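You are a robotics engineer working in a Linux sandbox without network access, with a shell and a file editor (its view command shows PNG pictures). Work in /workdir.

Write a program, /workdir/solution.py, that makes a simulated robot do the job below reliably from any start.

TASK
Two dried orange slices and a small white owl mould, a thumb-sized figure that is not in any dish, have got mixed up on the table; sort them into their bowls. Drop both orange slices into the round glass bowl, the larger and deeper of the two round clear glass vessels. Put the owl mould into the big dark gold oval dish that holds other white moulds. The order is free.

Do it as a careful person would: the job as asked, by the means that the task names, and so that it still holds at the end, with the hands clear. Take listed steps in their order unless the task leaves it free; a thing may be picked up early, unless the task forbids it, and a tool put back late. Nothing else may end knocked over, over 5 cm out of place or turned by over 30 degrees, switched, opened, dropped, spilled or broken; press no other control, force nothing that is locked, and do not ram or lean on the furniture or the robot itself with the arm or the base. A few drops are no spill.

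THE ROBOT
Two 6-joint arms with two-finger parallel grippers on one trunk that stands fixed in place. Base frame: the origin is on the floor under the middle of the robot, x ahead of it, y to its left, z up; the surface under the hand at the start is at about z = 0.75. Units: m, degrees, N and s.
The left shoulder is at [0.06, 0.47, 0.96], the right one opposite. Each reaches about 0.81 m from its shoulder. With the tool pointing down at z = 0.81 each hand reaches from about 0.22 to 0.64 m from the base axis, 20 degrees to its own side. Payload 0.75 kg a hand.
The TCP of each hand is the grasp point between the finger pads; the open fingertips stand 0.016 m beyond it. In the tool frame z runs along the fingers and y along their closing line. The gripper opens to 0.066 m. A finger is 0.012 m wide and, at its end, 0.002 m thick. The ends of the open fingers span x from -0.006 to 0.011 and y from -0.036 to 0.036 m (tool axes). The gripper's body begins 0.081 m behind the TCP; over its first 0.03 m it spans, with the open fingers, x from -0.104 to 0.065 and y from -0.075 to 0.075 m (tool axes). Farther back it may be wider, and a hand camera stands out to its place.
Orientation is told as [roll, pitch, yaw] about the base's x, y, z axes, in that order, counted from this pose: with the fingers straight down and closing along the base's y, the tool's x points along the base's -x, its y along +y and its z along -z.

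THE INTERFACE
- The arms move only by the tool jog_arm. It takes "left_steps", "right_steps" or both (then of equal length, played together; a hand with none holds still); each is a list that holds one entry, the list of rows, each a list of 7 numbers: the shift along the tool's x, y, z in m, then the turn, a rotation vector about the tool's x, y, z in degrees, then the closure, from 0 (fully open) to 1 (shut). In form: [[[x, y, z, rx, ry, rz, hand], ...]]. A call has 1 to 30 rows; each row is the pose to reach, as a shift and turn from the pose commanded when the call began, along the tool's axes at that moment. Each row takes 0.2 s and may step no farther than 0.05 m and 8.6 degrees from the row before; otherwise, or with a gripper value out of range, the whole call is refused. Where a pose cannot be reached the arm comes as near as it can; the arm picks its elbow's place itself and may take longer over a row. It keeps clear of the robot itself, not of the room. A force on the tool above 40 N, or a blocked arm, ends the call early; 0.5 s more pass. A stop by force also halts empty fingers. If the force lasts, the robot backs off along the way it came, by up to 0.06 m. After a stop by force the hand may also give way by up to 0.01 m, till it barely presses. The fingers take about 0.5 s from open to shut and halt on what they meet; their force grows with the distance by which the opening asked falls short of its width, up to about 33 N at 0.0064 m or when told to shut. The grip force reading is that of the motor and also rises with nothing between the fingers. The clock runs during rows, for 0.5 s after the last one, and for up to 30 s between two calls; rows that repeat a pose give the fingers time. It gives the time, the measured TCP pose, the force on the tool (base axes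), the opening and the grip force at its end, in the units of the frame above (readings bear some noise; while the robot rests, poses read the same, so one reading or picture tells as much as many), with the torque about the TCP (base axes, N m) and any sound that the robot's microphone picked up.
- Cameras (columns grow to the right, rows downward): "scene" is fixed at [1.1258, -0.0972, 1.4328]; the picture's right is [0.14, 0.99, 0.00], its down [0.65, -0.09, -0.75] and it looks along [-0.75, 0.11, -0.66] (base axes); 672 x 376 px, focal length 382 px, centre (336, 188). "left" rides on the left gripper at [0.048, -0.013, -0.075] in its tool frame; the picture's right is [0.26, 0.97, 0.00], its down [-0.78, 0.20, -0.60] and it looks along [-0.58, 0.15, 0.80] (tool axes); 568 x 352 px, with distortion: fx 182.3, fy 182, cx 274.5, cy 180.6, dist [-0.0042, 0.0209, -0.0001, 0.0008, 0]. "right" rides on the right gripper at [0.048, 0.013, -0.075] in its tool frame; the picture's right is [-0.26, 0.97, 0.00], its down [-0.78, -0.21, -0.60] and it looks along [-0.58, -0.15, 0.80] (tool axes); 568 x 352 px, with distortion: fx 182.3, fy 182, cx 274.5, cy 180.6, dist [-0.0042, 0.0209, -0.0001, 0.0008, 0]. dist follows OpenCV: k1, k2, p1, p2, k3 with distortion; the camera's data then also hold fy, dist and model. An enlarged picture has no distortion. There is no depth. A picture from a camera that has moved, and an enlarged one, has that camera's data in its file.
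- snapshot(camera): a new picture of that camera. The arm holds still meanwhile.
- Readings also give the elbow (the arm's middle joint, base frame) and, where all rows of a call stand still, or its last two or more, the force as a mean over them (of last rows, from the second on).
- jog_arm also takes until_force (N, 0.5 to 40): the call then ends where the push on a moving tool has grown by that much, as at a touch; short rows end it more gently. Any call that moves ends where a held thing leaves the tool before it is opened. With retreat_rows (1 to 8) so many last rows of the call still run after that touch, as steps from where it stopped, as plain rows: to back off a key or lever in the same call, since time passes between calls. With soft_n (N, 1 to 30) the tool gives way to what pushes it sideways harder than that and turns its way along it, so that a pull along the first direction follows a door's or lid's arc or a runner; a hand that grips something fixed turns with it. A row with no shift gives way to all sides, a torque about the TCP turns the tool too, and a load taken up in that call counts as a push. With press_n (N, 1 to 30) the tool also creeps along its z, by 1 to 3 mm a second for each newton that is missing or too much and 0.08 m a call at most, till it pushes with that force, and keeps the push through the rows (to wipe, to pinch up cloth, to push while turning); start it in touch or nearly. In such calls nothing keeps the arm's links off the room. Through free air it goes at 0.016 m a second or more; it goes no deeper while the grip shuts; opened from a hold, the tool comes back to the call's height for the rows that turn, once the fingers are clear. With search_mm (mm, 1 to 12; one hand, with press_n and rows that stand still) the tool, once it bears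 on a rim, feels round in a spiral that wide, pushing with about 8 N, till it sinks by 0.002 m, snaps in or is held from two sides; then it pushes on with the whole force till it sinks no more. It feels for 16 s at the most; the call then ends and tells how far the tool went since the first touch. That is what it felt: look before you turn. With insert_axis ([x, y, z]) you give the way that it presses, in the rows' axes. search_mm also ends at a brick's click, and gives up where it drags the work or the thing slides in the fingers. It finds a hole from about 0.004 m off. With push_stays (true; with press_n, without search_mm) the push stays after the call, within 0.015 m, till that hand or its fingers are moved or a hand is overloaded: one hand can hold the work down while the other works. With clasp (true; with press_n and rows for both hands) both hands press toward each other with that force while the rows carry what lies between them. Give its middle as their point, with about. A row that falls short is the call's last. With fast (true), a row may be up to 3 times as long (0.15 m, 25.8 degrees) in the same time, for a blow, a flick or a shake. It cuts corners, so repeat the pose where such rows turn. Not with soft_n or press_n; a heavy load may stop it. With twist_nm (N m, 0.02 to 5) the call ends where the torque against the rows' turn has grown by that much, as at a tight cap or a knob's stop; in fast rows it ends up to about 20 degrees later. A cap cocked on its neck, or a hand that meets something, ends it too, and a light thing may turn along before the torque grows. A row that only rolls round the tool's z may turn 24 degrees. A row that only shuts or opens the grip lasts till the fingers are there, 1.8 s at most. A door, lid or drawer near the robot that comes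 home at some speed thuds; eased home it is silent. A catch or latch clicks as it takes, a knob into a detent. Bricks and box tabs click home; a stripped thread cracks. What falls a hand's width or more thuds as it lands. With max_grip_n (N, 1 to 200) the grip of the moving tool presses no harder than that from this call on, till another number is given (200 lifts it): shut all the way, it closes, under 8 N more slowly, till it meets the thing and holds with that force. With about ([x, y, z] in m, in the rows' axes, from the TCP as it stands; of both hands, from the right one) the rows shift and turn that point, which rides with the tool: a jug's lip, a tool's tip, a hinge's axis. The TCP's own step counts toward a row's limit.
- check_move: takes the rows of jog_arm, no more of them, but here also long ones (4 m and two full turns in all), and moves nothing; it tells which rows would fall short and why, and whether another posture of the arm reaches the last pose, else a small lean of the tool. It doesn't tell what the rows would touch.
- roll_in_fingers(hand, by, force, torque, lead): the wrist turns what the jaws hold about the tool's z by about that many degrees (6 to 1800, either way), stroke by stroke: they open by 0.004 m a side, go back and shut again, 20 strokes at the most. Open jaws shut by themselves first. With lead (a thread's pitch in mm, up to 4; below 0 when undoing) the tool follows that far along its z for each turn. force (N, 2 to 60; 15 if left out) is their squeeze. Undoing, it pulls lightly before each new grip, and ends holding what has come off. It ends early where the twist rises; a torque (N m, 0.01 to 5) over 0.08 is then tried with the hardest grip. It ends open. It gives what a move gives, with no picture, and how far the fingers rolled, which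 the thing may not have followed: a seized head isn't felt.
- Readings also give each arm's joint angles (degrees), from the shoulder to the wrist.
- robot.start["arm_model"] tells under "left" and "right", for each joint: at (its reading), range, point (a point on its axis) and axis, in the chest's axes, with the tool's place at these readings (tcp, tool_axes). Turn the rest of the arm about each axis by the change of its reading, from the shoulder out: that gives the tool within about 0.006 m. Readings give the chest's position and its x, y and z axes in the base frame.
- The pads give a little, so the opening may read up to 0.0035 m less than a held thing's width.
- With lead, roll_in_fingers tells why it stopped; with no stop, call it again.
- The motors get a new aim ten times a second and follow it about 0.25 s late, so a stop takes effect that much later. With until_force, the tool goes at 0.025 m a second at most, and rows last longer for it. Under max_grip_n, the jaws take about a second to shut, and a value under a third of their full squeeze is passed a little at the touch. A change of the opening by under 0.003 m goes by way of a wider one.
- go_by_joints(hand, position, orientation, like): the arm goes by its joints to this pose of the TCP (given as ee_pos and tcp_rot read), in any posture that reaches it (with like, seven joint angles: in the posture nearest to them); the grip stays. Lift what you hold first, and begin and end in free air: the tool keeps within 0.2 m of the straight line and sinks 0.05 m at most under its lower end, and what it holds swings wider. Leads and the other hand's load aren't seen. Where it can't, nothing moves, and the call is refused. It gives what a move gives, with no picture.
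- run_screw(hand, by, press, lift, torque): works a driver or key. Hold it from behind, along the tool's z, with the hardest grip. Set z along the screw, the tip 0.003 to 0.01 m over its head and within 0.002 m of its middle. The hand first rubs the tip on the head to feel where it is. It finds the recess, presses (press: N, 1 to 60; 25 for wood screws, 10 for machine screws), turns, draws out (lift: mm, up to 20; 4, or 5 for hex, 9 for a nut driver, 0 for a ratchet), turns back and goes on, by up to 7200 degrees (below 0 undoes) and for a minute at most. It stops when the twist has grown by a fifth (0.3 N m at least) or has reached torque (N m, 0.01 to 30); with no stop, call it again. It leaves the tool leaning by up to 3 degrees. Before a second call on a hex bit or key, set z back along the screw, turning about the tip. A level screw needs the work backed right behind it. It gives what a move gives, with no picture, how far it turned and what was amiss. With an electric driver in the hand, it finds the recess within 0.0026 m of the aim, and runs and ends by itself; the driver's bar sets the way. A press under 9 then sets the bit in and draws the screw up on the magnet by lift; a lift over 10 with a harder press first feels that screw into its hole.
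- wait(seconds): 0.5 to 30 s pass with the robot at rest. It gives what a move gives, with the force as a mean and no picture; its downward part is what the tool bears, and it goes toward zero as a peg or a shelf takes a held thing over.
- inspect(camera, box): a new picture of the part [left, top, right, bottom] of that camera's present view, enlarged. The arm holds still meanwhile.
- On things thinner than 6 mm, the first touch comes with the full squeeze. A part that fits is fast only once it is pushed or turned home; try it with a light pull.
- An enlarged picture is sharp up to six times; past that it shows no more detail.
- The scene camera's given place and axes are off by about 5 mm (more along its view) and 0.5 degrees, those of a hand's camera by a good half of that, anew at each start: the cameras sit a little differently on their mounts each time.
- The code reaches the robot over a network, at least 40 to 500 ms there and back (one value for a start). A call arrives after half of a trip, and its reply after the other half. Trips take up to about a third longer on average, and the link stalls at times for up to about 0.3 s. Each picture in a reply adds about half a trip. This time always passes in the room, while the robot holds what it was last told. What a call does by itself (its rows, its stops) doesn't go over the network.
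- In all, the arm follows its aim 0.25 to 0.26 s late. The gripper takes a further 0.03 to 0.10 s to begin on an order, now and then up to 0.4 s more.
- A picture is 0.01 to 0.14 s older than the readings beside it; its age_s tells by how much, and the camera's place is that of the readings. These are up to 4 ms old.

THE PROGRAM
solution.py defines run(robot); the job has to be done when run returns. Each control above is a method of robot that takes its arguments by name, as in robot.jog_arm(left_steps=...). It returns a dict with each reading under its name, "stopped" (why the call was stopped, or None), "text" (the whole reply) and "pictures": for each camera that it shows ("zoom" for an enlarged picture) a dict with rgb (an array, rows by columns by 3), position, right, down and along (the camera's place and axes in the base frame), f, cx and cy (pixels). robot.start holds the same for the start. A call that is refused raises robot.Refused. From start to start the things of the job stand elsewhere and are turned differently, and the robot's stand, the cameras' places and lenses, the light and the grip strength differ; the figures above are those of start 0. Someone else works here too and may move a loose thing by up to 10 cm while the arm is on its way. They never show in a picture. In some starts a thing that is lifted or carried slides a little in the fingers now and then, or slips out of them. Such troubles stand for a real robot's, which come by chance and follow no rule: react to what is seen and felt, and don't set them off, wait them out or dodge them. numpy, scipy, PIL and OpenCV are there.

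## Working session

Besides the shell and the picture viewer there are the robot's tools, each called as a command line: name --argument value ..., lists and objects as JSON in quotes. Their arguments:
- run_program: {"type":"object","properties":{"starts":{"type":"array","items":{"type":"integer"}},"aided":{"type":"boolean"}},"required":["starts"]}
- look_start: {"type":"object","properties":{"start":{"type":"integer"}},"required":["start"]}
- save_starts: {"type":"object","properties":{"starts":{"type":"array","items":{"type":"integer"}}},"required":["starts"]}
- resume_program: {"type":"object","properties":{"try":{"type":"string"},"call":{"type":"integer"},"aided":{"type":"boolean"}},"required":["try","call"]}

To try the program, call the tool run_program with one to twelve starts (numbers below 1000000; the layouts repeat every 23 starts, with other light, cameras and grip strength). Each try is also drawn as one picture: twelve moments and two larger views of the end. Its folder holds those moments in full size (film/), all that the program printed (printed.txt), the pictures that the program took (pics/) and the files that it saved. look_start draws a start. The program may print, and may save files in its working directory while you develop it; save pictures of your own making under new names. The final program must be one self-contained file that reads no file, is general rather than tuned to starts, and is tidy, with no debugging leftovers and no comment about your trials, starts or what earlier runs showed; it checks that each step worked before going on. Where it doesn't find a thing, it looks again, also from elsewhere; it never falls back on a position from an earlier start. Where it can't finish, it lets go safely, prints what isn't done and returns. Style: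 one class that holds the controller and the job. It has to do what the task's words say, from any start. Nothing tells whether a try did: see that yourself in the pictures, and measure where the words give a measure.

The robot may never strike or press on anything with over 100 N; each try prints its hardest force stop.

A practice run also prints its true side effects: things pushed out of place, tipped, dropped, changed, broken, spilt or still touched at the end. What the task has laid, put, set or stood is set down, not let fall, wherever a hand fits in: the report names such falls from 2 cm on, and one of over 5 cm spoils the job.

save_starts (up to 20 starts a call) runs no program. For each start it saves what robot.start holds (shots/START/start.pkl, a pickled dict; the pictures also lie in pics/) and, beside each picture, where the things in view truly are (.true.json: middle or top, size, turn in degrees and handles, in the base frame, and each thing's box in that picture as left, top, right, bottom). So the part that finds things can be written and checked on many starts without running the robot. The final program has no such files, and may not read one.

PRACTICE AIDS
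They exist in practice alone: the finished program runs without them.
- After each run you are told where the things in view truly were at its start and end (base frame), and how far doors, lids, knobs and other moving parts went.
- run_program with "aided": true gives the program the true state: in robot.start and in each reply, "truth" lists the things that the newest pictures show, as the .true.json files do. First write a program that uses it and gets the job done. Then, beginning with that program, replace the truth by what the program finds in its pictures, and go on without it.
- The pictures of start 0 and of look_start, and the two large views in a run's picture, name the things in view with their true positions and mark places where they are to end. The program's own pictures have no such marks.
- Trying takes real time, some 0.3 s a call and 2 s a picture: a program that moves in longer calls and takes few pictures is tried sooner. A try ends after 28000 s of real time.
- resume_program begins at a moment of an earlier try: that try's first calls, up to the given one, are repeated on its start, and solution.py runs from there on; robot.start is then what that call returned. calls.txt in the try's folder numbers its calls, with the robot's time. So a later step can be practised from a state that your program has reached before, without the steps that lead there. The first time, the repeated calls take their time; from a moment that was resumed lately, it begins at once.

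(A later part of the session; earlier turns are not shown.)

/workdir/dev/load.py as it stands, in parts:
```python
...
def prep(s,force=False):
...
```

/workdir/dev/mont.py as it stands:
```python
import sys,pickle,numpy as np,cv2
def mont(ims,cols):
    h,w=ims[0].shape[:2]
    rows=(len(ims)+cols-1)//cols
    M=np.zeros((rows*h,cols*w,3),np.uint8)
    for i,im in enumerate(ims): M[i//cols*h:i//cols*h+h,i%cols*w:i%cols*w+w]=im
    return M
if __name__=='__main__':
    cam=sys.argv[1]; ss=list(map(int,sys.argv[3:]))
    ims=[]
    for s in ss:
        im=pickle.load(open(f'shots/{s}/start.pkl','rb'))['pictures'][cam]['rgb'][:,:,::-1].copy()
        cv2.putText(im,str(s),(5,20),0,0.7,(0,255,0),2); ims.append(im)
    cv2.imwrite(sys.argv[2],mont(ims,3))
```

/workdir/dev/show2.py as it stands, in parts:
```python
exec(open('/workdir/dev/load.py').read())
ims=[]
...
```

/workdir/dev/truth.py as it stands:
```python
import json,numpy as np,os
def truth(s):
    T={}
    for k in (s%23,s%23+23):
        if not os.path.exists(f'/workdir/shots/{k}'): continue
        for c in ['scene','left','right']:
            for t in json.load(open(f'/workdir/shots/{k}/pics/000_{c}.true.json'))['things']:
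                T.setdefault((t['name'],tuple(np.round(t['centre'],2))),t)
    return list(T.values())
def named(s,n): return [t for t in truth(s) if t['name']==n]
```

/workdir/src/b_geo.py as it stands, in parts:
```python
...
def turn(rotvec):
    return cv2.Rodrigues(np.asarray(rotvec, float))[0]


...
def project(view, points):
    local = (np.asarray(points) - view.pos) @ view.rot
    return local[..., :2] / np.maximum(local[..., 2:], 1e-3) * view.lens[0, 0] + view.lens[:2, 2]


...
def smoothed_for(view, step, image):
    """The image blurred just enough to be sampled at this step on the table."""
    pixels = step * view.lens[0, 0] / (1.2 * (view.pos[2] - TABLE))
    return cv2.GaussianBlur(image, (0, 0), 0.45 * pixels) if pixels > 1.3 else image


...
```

View /workdir/dev/a.png

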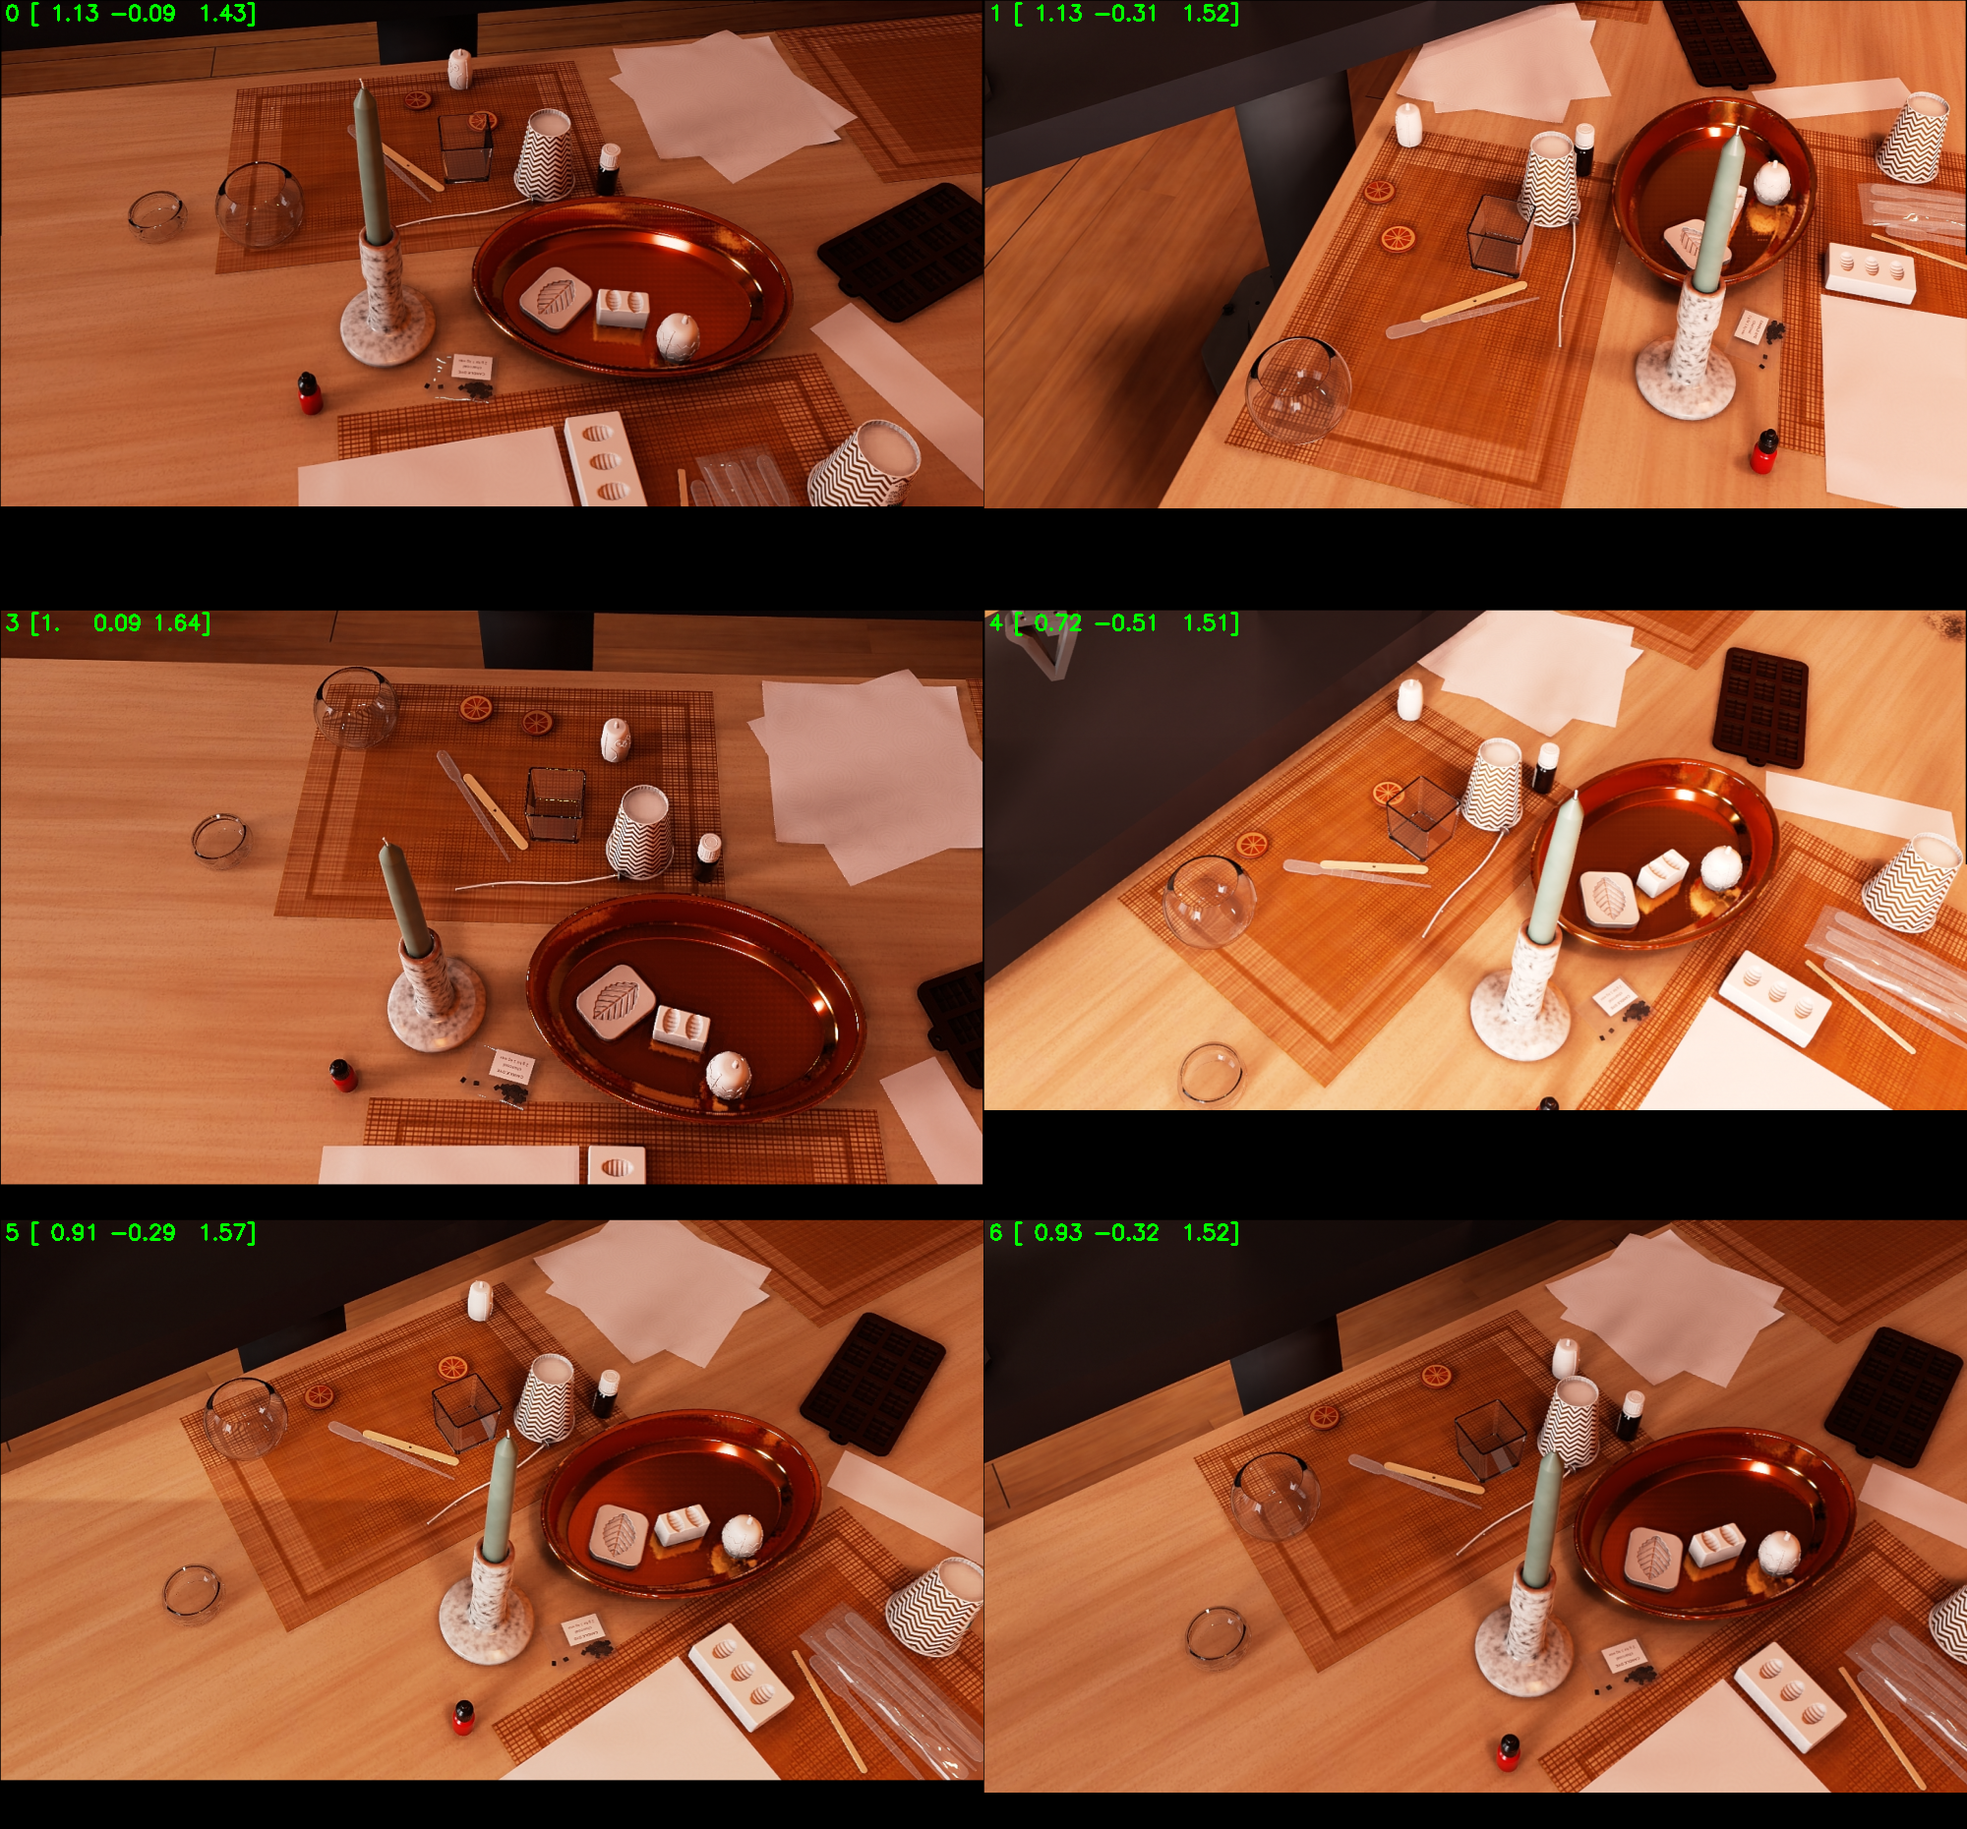

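View /workdir/dev/b.png

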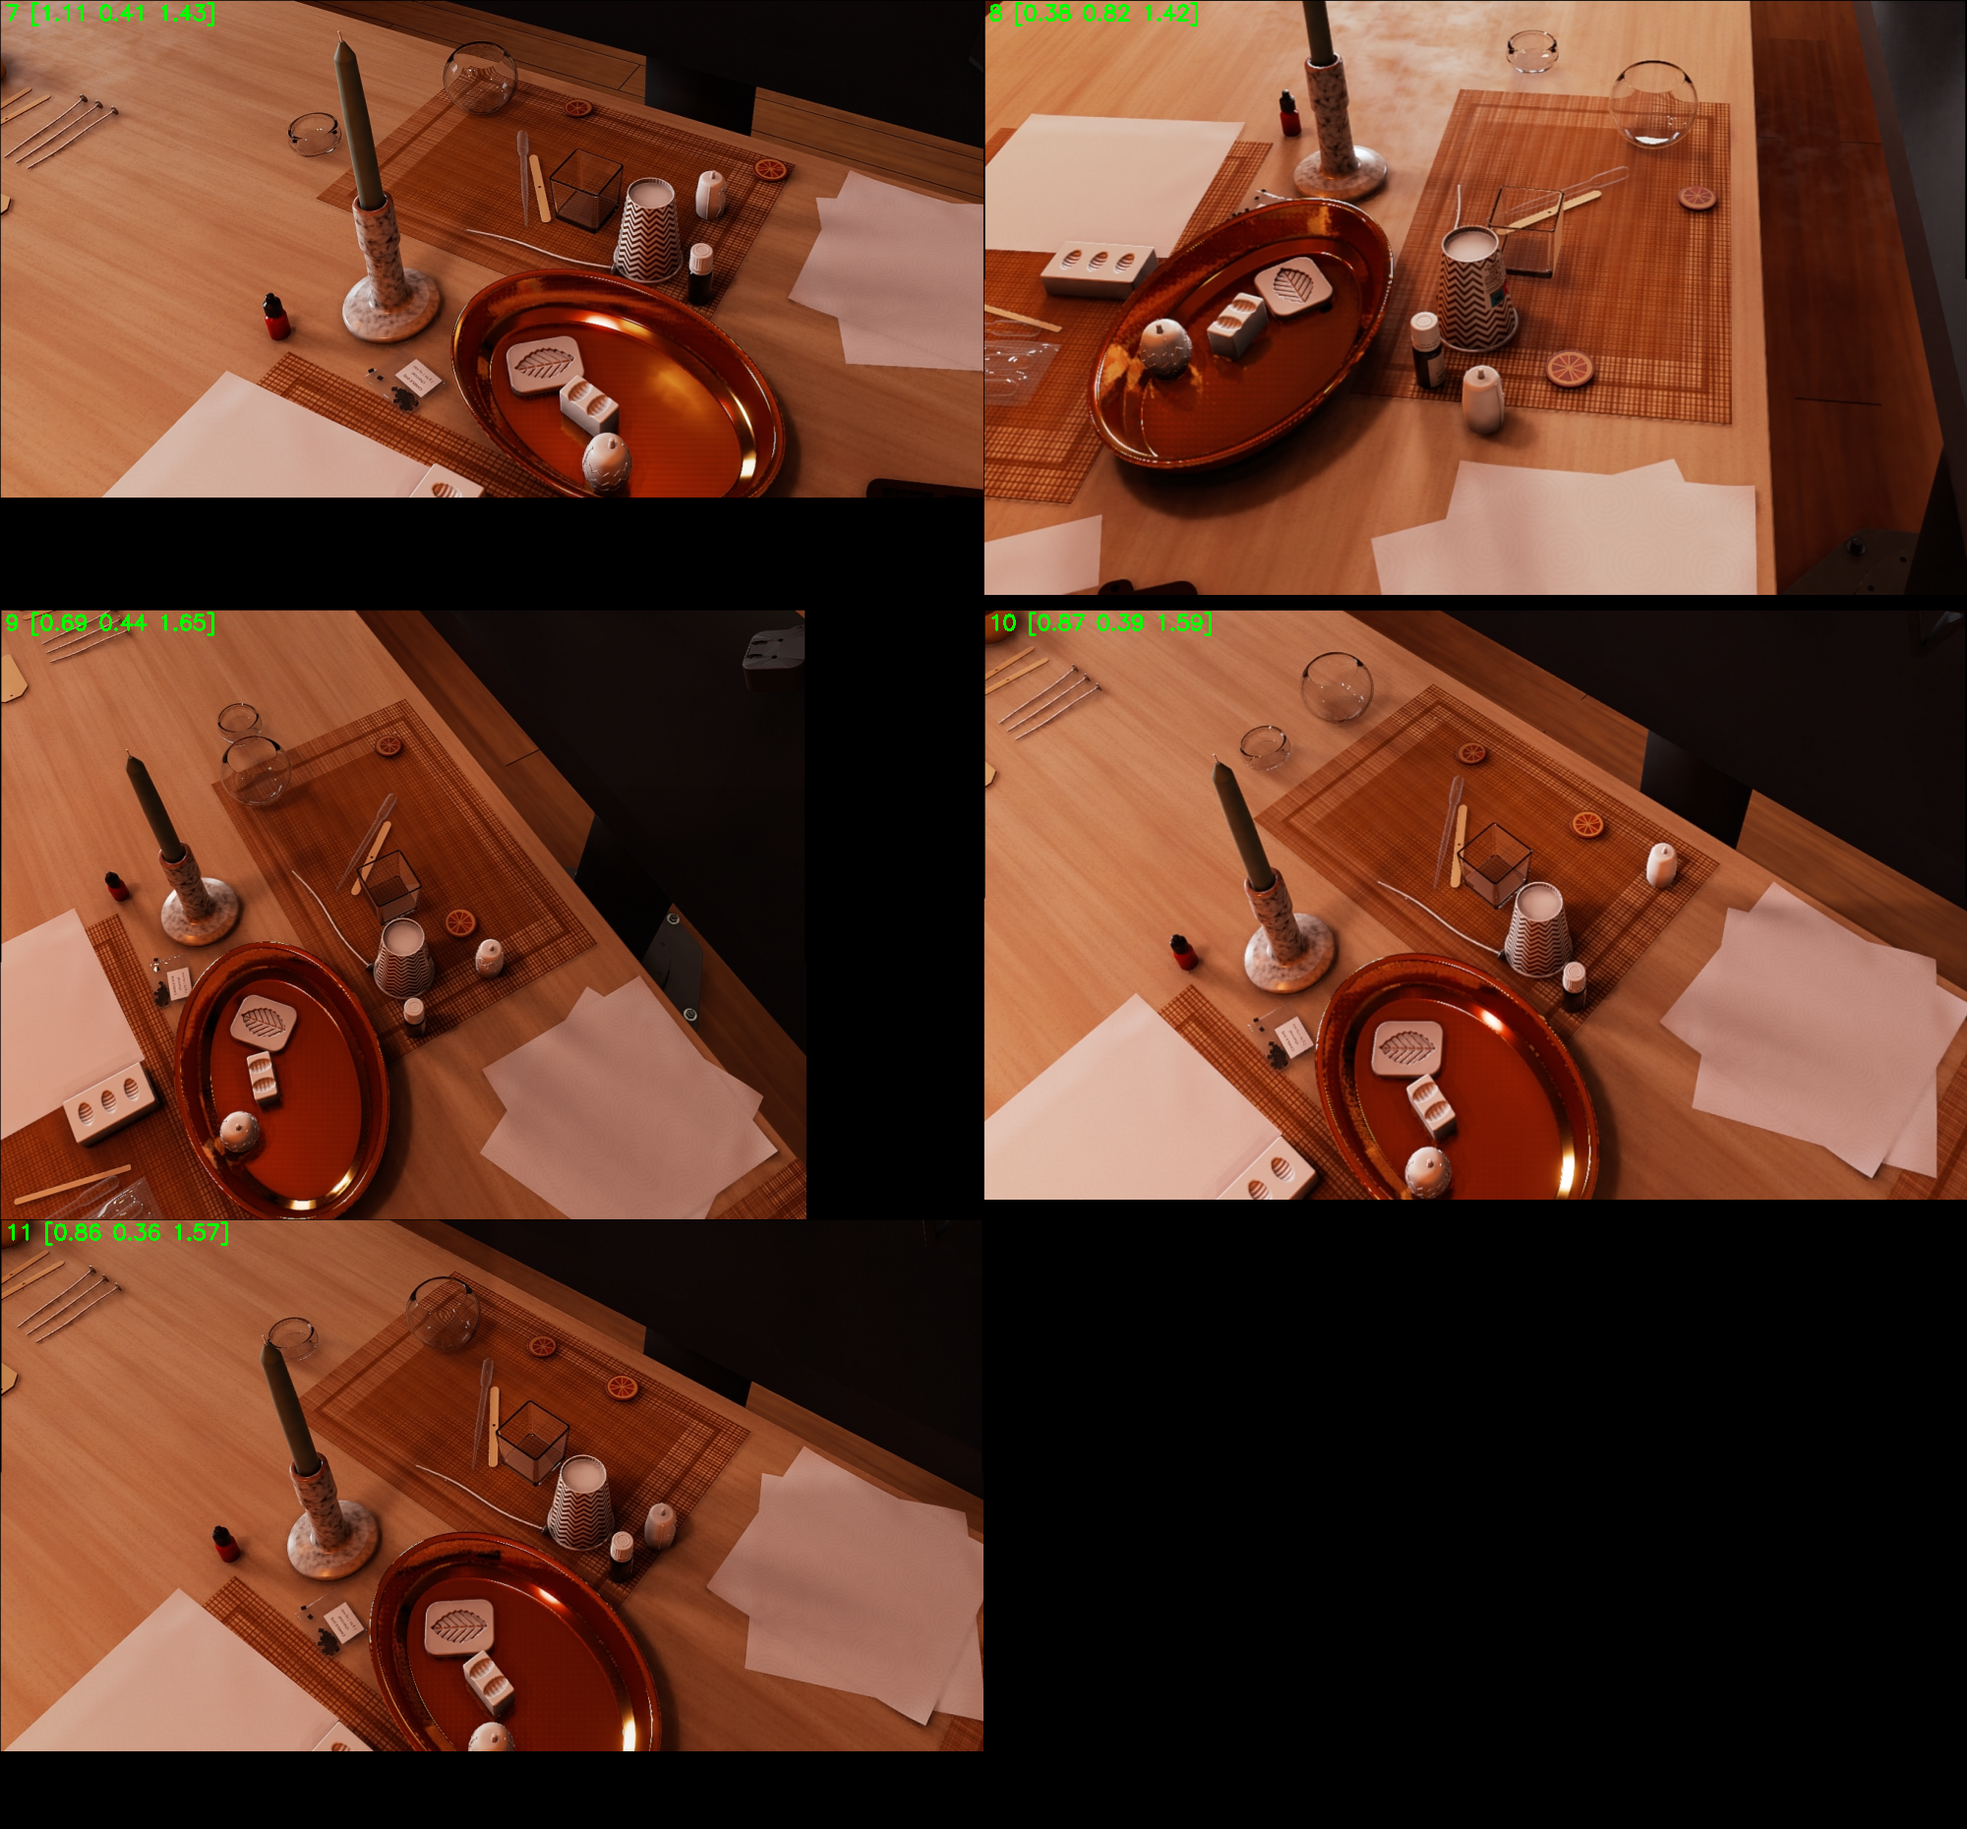

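```bash
cd /workdir && cat > dev/crop.py <<'E'
exec(open('/workdir/dev/load.py').read())
name=sys.argv[1]; half=float(sys.argv[2]); ims=[]
for s in map(int,sys.argv[3:]):
    V=prep(s); c=np.array(named(s,name)[0]['centre']); k=0
    for v in V:
        u=project(v,c); H,W=v.mask.shape
        if not(10<u[0]<W-10 and 10<u[1]<H-10) or not v.mask[int(u[1]),int(u[0])]: continue
        r=half*v.lens[0,0]/((c-v.pos)@v.rot)[2]; N=240; sc=N/(2*r)
        M=np.array([[sc,0,N/2-sc*u[0]],[0,sc,N/2-sc*u[1]]])
        im=cv2.warpAffine(v.rgb[:,:,::-1],M,(N,N),flags=cv2.INTER_CUBIC); cv2.putText(im,str(s),(3,14),0,0.5,(0,255,0),1); ims.append(im); k+=1
        if k==3: break
cv2.imwrite('dev/a.png',mont(ims[:32],8))
E
python3 dev/crop.py 'round glass bowl' 0.06 0 1 2 3 4 5 6 7 8 9 10 11
```

```text
(no output)
```

View /workdir/dev/a.png

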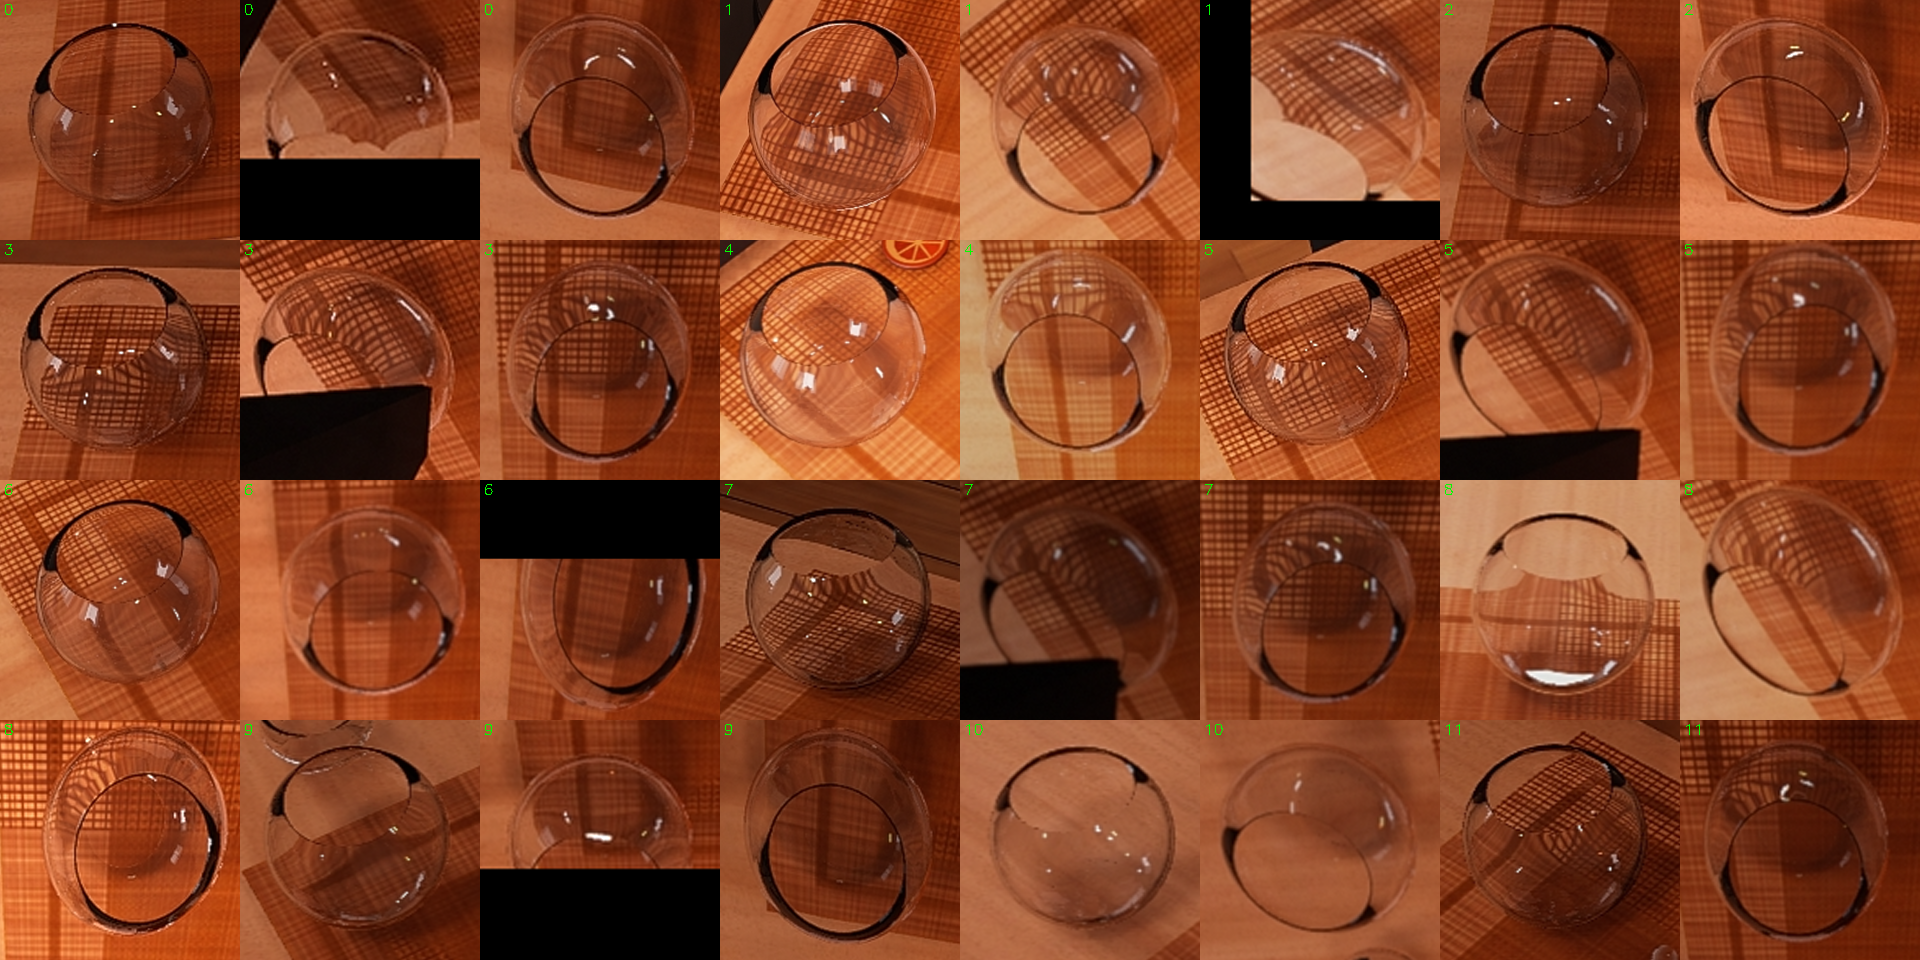

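```bash
cd /workdir && cat > dev/crop2.py <<'E'
exec(open('/workdir/dev/load.py').read())
name=sys.argv[1]; half=float(sys.argv[2]); ims=[]
for s in map(int,sys.argv[3:]):
    V=prep(s); c=np.array(named(s,name)[0]['centre']); k=0
    for v in V:
        u=project(v,c); H,W=v.mask.shape
        if not(10<u[0]<W-10 and 10<u[1]<H-10) or not v.mask[int(u[1]),int(u[0])]: continue
        r=half*v.lens[0,0]/((c-v.pos)@v.rot)[2]; N=160; sc=N/(2*r)
        M=np.array([[sc,0,N/2-sc*u[0]],[0,sc,N/2-sc*u[1]]])
        im=cv2.warpAffine(v.rgb[:,:,::-1],M,(N,N),flags=cv2.INTER_CUBIC)
        f=im.astype(np.float32); p=np.log(f[...,0]+12)-0.8*np.log(f[...,2]+60); p=p-np.median(p)
        g=np.repeat(np.clip(100+p*130,0,255).astype(np.uint8)[...,None],3,2)
        cv2.putText(im,str(s),(3,14),0,0.5,(0,255,0),1); ims+=[im,g]; k+=1
        if k==3: break
cv2.imwrite('dev/a.png',mont(ims[:72],12))
E
python3 dev/crop2.py 'owl mould' 0.05 0 1 2 3 4 5 6 7 8 9 10 11
```

```text
(no output)
```

View /workdir/dev/a.png

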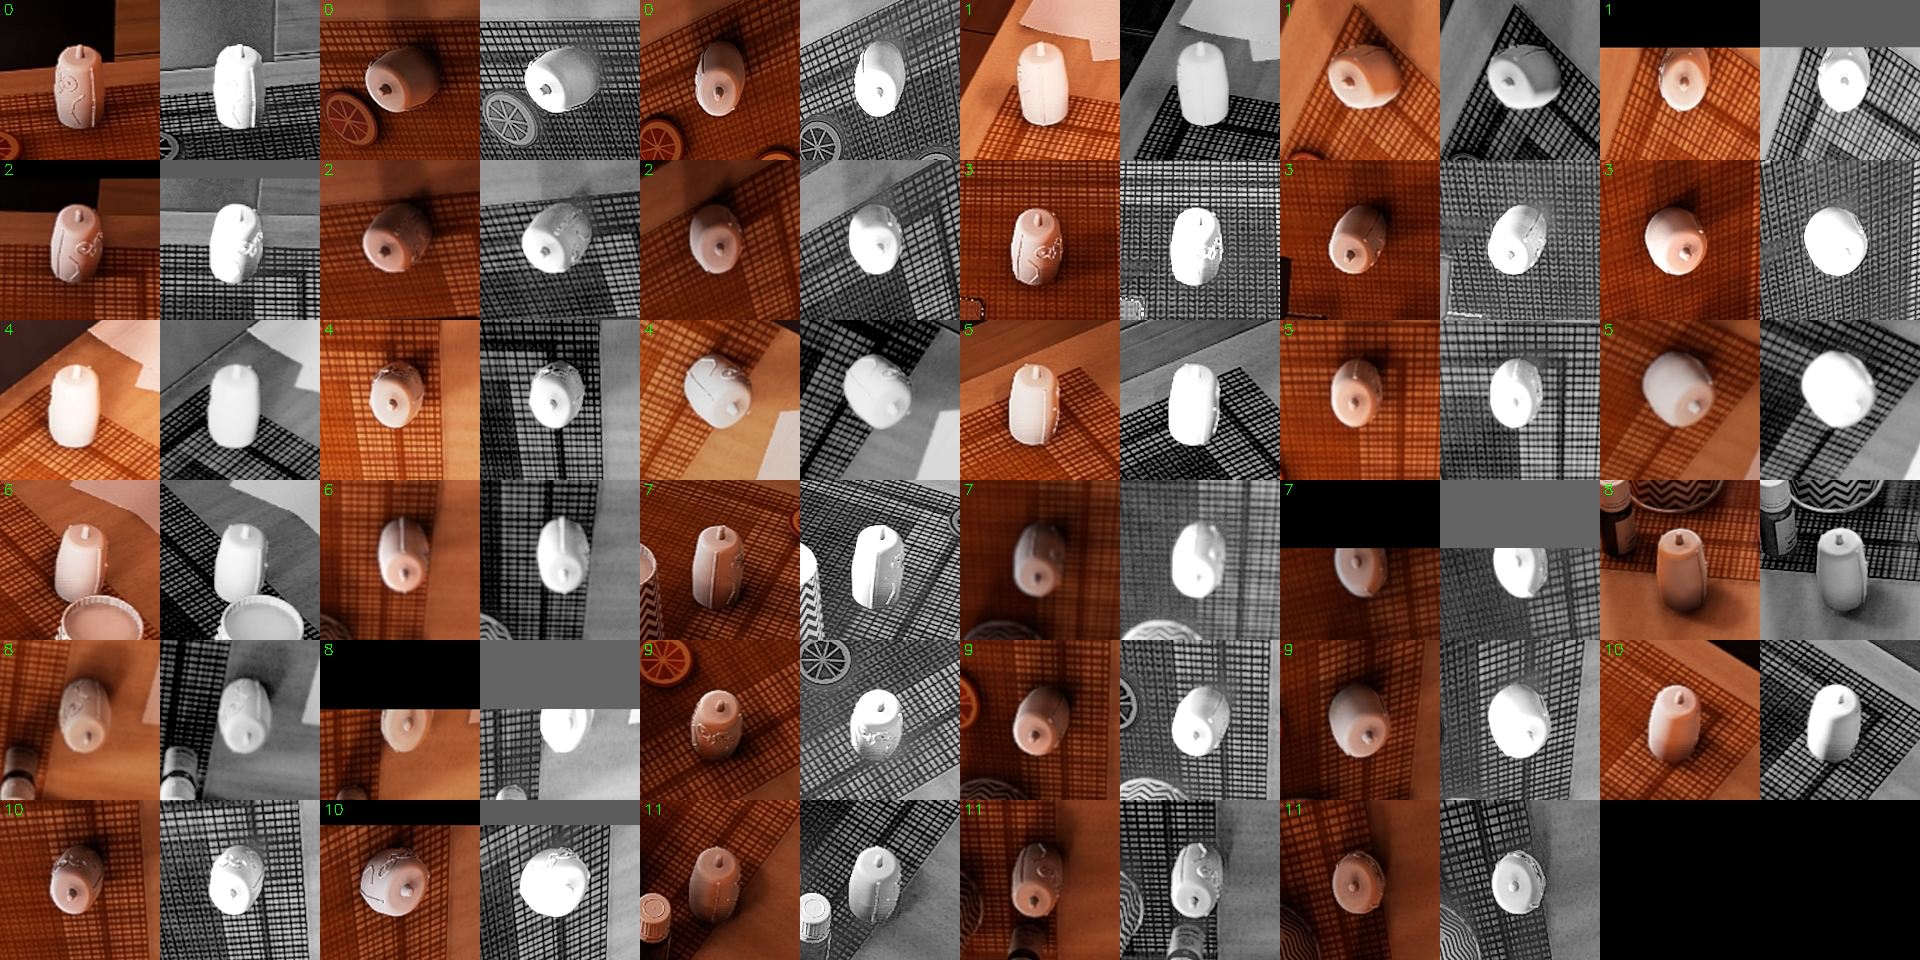

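```bash
cd /workdir && cat > src/c_find.py <<'E'


# ---------------------------------------------------------------- finding things by their outlines

def ring(radius, z, other=None):
    """Points on a level circle or ellipse; radii and height in mm."""
    angles = np.linspace(0, 2 * np.pi, 40, endpoint=False)
    return np.stack([radius * np.cos(angles), (other or radius) * np.sin(angles), np.full(40, z)], 1) / 1000


def lathe(*profile):
    return np.concatenate([ring(radius, z) for radius, z in profile])


def square(half, z):
    return np.array([[-half, -half, z], [half, -half, z], [half, half, z], [-half, half, z]]) / 1000


def make_shape(outlines, body, step=0.002, yaws=(0,)):
    """Outlines are (points, tone, +1 if that tone is stronger inside); the body is the room it takes."""
    return Record(outlines=outlines, body=body, step=step, yaws=np.radians(yaws))


OWL_BODY = lathe((12, 0), (14, 10), (15, 22), (14.3, 36), (12.5, 45), (10.5, 48))
LYING_OWL_BODY = OWL_BODY[:, [2, 1, 0]] + [-0.024, 0, 0.015]
CUP_BODY = lathe((33, 0), (23, 89))
CANDLE_BODY = lathe((10.5, 136), (8.5, 290), (2, 303))
DISH_BODY = np.r_[ring(120, 0, 75), ring(154, 38, 106)]
SHAPES = {
    "slice": make_shape([(ring(17.3, 4), "green", 1), (ring(13.5, 4), "green", -1)], ring(21, 5), 0.0015),
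    "owl": make_shape([(OWL_BODY, "pale", 1)], lathe((15, 0), (15, 57))),
    "lying owl": make_shape([(LYING_OWL_BODY, "pale", 1)], LYING_OWL_BODY, 0.003, range(0, 180, 20)),
    "bowl": make_shape([(ring(31, 72), "light", 1)], lathe((46, 0), (46, 45), (41, 61), (33, 72))),
    "dish": make_shape([(DISH_BODY, "red", 1)], DISH_BODY, 0.005, range(0, 180, 10)),
    "tealight glass": make_shape([(ring(25, 27), "light", 1), (ring(28, 27), "light", -1)], lathe((31, 0), (31, 28))),
    "square glass": make_shape([(square(26.5, 58), "light", 1), (square(29.5, 58), "light", -1)],
                               square(30, 59), 0.002, range(0, 90, 10)),
    "cup": make_shape([(CUP_BODY, "pale", 1)], CUP_BODY, 0.004),
    "bottle": make_shape([(lathe((10.5, 47), (10.5, 64)), "pale", 1)], lathe((13, 0), (13, 65))),
    "candle": make_shape([(CANDLE_BODY, "red", -1)], lathe((47, 0), (47, 18), (18, 30), (18, 137), (11, 312)), 0.003),
}
TONES = {"light": (1.0, 0.5, 0.0), "green": (0.0, 1.0, 0.0), "pale": (-0.6, 0.0, 1.0), "red": (1.5, -1.5, 0.0)}


def tone_image(view, tone, step):
    """A weighted sum of the log colours, smoothed for this step; not a number where the view is masked."""
    image = np.log(view.rgb + np.float32([25, 15, 12])) @ np.float32(TONES[tone])
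    return np.where(view.mask > 0, smoothed_for(view, step, image), np.float32(np.nan))


def placed(points, xy, yaw=0.0, z=TABLE):
    return points @ turn([0, 0, yaw]).T + [xy[0], xy[1], z]


def outline_pixels(view, points, count):
    """Evenly spaced pixels on the outline of a convex body, and their inward normals."""
    hull = cv2.convexHull(project(view, points).astype(np.float32))[:, 0]
    hull = np.r_[hull, hull[:1]]
    length = np.r_[0, np.cumsum(np.linalg.norm(np.diff(hull, axis=0), axis=1))]
    marks = np.linspace(0, length[-1], count, endpoint=False)
    pixels = np.stack([np.interp(marks, length, axis) for axis in hull.T], 1)
    along = np.roll(pixels, -1, 0) - np.roll(pixels, 1, 0)
    return pixels, along[:, ::-1] * [-1, 1] / (np.linalg.norm(along, axis=1, keepdims=True) + 1e-9)


def outline_evidence(view, images, shape, xy, yaw, offsets, width, count):
    """For each offset from xy: how well the view's edges follow the shape, and how much of it is in view."""
    votes = []
    for points, tone, sign in shape.outlines:
        points = placed(points, xy, yaw)
        middle = points.mean(0)
        depth, centre = (middle - view.pos) @ view.rot[:, 2], project(view, middle)
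        extent = np.ptp(points, axis=0).max() * view.lens[0, 0] / max(depth, 1e-3)
        if depth < 0.04 or (centre < -extent).any() or (centre > extent + np.array(view.mask.shape[::-1])).any():
            return np.zeros((2, len(offsets)))
        pixels, inward = outline_pixels(view, points, count)
        across = inward * max(0.8, width * view.lens[0, 0] / depth)
        places = (project(view, middle + offsets) - centre)[:, None] + np.r_[pixels + across, pixels - across]
        values = cv2.remap(images[tone], places.astype(np.float32), None, cv2.INTER_LINEAR, borderValue=np.nan)
        votes.append(np.tanh(sign * (values[:, :count] - values[:, count:]) / 0.25))
    votes = np.concatenate(votes, 1)
    return np.stack([np.nan_to_num(votes).mean(1), np.isfinite(votes).mean(1)])


def outline_scores(views, images, shape, xy, yaw, offsets, width, count):
    votes, seen = sum(outline_evidence(v, i, shape, xy, yaw, offsets, width, count) for v, i in zip(views, images))
    return votes / (seen + 0.3)


def lattice(steps):
    return np.stack([*np.meshgrid(steps, steps, indexing="ij"), np.zeros((len(steps),) * 2)], -1).reshape(-1, 3)


def find(views, kind, area, keep=3):
    """The places in the area that look most like this kind of thing, best first."""
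    shape = SHAPES[kind]
    coarse, fine = ([{tone: tone_image(view, tone, step) for _, tone, _ in shape.outlines} for view in views]
                    for step in (1.3 * shape.step, 0.6 * shape.step))
    offsets, span = lattice((np.arange(16) - 7.5) * shape.step), 16 * shape.step
    seeds = []
    for x in np.arange(area[0] + span / 2, area[1] + span / 2, span):
        for y in np.arange(area[2] + span / 2, area[3] + span / 2, span):
            for yaw in shape.yaws:
                scores = outline_scores(views, coarse, shape, (x, y), yaw, offsets, 0.9 * shape.step, 32)
                seeds.append((scores.max(), offsets[scores.argmax(), :2] + (x, y), yaw))
    found = []
    for _, xy, yaw in sorted(seeds, key=lambda seed: -seed[0]):
        if len(found) == keep + 3:
            break
        if any(np.linalg.norm(xy - other.xy) < 0.6 * span for other in found):
            continue
        for scale in (0.5, 0.25):
            offsets = lattice(np.arange(-4, 5) * scale * shape.step)
            turns = np.linspace(-0.25, 0.25, 7) * scale if len(shape.yaws) > 1 else [0.0]
            scores = np.array([outline_scores(views, fine, shape, xy, yaw + extra, offsets, 0.55 * shape.step, 80)
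                               for extra in turns])
            i, j = np.unravel_index(scores.argmax(), scores.shape)
            xy, yaw = xy + offsets[j, :2], yaw + turns[i]
        found.append(Record(kind=kind, xy=xy, yaw=yaw, score=scores.max()))
    return sorted(found, key=lambda thing: -thing.score)[:keep]
E
cat > dev/ev.py <<'E'
exec(open('/workdir/dev/load.py').read())
cv2.setNumThreads(1)
N={'slice':'dried orange slice','owl':'owl mould','bowl':'round glass bowl','dish':'oval dish','tealight glass':'tealight glass','square glass':'square glass','cup':'paper cup','bottle':'fragrance bottle','candle':'taper candle'}
mode=sys.argv[1]
for k in sys.argv[2].split(','):
    for s in (map(int,sys.argv[3:]) if len(sys.argv)>3 else range(12)):
        V=prep(s); V=V if mode=='all' else V[:1] if mode=='scene' else V[1:]
        T=np.array([t['centre'][:2] for t in named(s,N[k])]); t0=time.time()
        F=find(V,k,AREA,4)
        out=[]
        for f in F:
            d=f.xy-T; e=d[np.linalg.norm(d,axis=1).argmin()]*1000
            out.append(f'{f.score:.2f}'+(f' OK({e[0]:+.0f},{e[1]:+.0f})' if np.hypot(*e)<15 else f' x({f.xy[0]:.2f},{f.xy[1]:.2f})'))
        print(k,s,f'{time.time()-t0:.1f}s',' | '.join(out),flush=True)
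E
(python3 dev/ev.py all slice,owl,bowl > /tmp/e1.txt 2>&1 &); python3 dev/ev.py all cup,bottle,candle,'tealight glass' > /tmp/e2.txt 2>&1; sleep 5; cat /tmp/e1.txt /tmp/e2.txt
```

```text
slice 0 8.0s 0.69 OK(+0,-0) | 0.61 OK(+0,-1) | 0.26 x(0.87,0.25) | 0.23 x(0.73,-0.04)
slice 1 7.2s 0.85 OK(-2,+2) | 0.75 OK(-2,+4) | 0.33 x(0.67,0.51) | 0.29 x(0.64,0.51)
slice 2 9.1s 0.81 OK(-1,-2) | 0.71 OK(-1,-1) | 0.24 x(0.81,0.24) | 0.22 x(0.42,0.03)
slice 3 9.8s 0.82 OK(+2,-1) | 0.63 OK(+3,-3) | 0.24 x(0.47,0.13) | 0.19 x(0.15,0.09)
slice 4 10.7s 0.79 OK(-3,-2) | 0.59 OK(-3,-1) | 0.31 x(0.77,0.30) | 0.28 x(0.52,0.51)
cup 0 1.1s 0.82 OK(-1,-1) | 0.59 x(0.88,0.26) | 0.40 x(0.66,0.06) | 0.39 x(0.85,-0.00)
cup 1 0.7s 0.63 x(0.65,0.53) | 0.63 OK(-2,+1) | 0.42 x(0.63,0.23) | 0.42 x(0.59,0.29)
cup 2 0.9s 0.65 OK(-3,-3) | 0.58 x(0.83,0.21) | 0.43 x(0.61,0.01) | 0.38 x(0.82,0.13)
cup 3 0.9s 0.70 OK(+0,-2) | 0.42 x(0.66,0.11) | 0.35 x(0.73,0.03) | 0.35 x(0.83,0.12)
cup 4 1.0s 0.69 OK(-4,-2) | 0.65 x(0.78,0.26) | 0.40 x(0.55,0.07) | 0.38 x(0.55,-0.11)
cup 5 0.8s 0.79 OK(-5,-2) | 0.72 x(0.82,0.31) | 0.49 x(0.61,-0.07) | 0.36 x(0.54,0.03)
cup 6 0.9s 0.71 OK(-2,+3) | 0.55 x(0.88,0.31) | 0.47 x(0.66,-0.06) | 0.34 x(0.79,-0.15)
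cup 7 1.1s 0.75 OK(+0,-0) | 0.37 x(0.66,0.11) | 0.34 x(0.84,0.15) | 0.34 x(0.74,0.20)
cup 8 1.1s 0.57 OK(-2,+4) | 0.36 x(0.71,0.12) | 0.36 x(0.79,0.39) | 0.33 x(0.70,-0.06)
cup 9 0.9s 0.61 OK(+2,+0) | 0.38 x(0.66,0.06) | 0.36 x(0.74,0.34) | 0.35 x(0.59,-0.05)
cup 10 1.0s 0.78 OK(-1,-3) | 0.41 x(0.66,0.06) | 0.37 x(0.74,0.33) | 0.36 x(0.71,0.14)
cup 11 0.9s 0.65 OK(+1,-3) | 0.46 x(0.61,0.07) | 0.31 x(0.77,0.06) | 0.30 x(0.69,0.34)
bottle 0 2.5s 0.64 OK(-1,-3) | 0.47 x(0.75,0.14) | 0.46 x(0.70,0.10) | 0.42 x(0.66,-0.11)
bottle 1 1.8s 0.71 OK(-0,+2) | 0.51 x(0.77,0.17) | 0.46 x(0.59,0.30) | 0.45 x(0.74,0.30)
bottle 2 2.1s 0.64 OK(+1,-2) | 0.51 x(0.83,0.19) | 0.49 x(0.64,0.06) | 0.46 x(0.69,-0.07)
bottle 3 2.4s 0.75 OK(+0,-2) | 0.51 x(0.68,0.13) | 0.51 x(0.69,0.16) | 0.45 x(0.70,0.19)
bottle 4 2.8s 0.64 OK(-1,-3) | 0.47 x(0.63,0.08) | 0.44 x(0.60,0.10) | 0.43 x(0.54,-0.05)
bottle 5 2.9s 0.71 OK(-5,-3) | 0.51 x(0.57,-0.02) | 0.44 x(0.60,-0.04) | 0.43 x(0.81,0.11)
bottle 6 2.1s 0.67 OK(-2,+1) | 0.58 x(0.62,-0.01) | 0.45 x(0.73,0.18) | 0.42 x(0.86,0.11)
bottle 7 3.0s 0.66 OK(+1,-2) | 0.50 x(0.75,0.21) | 0.46 x(0.70,-0.04) | 0.44 x(0.75,0.05)
bottle 8 2.9s 0.70 OK(-1,+2) | 0.39 x(0.72,-0.00) | 0.39 x(0.70,0.17) | 0.39 x(0.67,0.15)
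bottle 9 3.1s 0.72 OK(+3,-1) | 0.49 x(0.68,0.33) | 0.45 x(0.73,0.16) | 0.40 x(0.69,0.16)
bottle 10 2.4s 0.67 OK(+0,-4) | 0.52 x(0.73,0.16) | 0.51 x(0.66,0.26) | 0.51 x(0.70,0.15)
bottle 11 2.8s 0.70 OK(+3,-3) | 0.50 x(0.63,0.33) | 0.50 x(0.68,0.16) | 0.46 x(0.66,0.15)
candle 0 1.3s 0.66 OK(+2,+1) | 0.48 x(0.70,-0.11) | 0.41 x(0.78,-0.11) | 0.36 x(0.60,-0.10)
Traceback (most recent call last):
  File "/workdir/dev/ev.py", line 12, in <module>
    d=f.xy-T; e=d[np.linalg.norm(d,axis=1).argmin()]*1000
      ~~~~^~
ValueError: operands could not be broadcast together with shapes (2,) (0,) 
```

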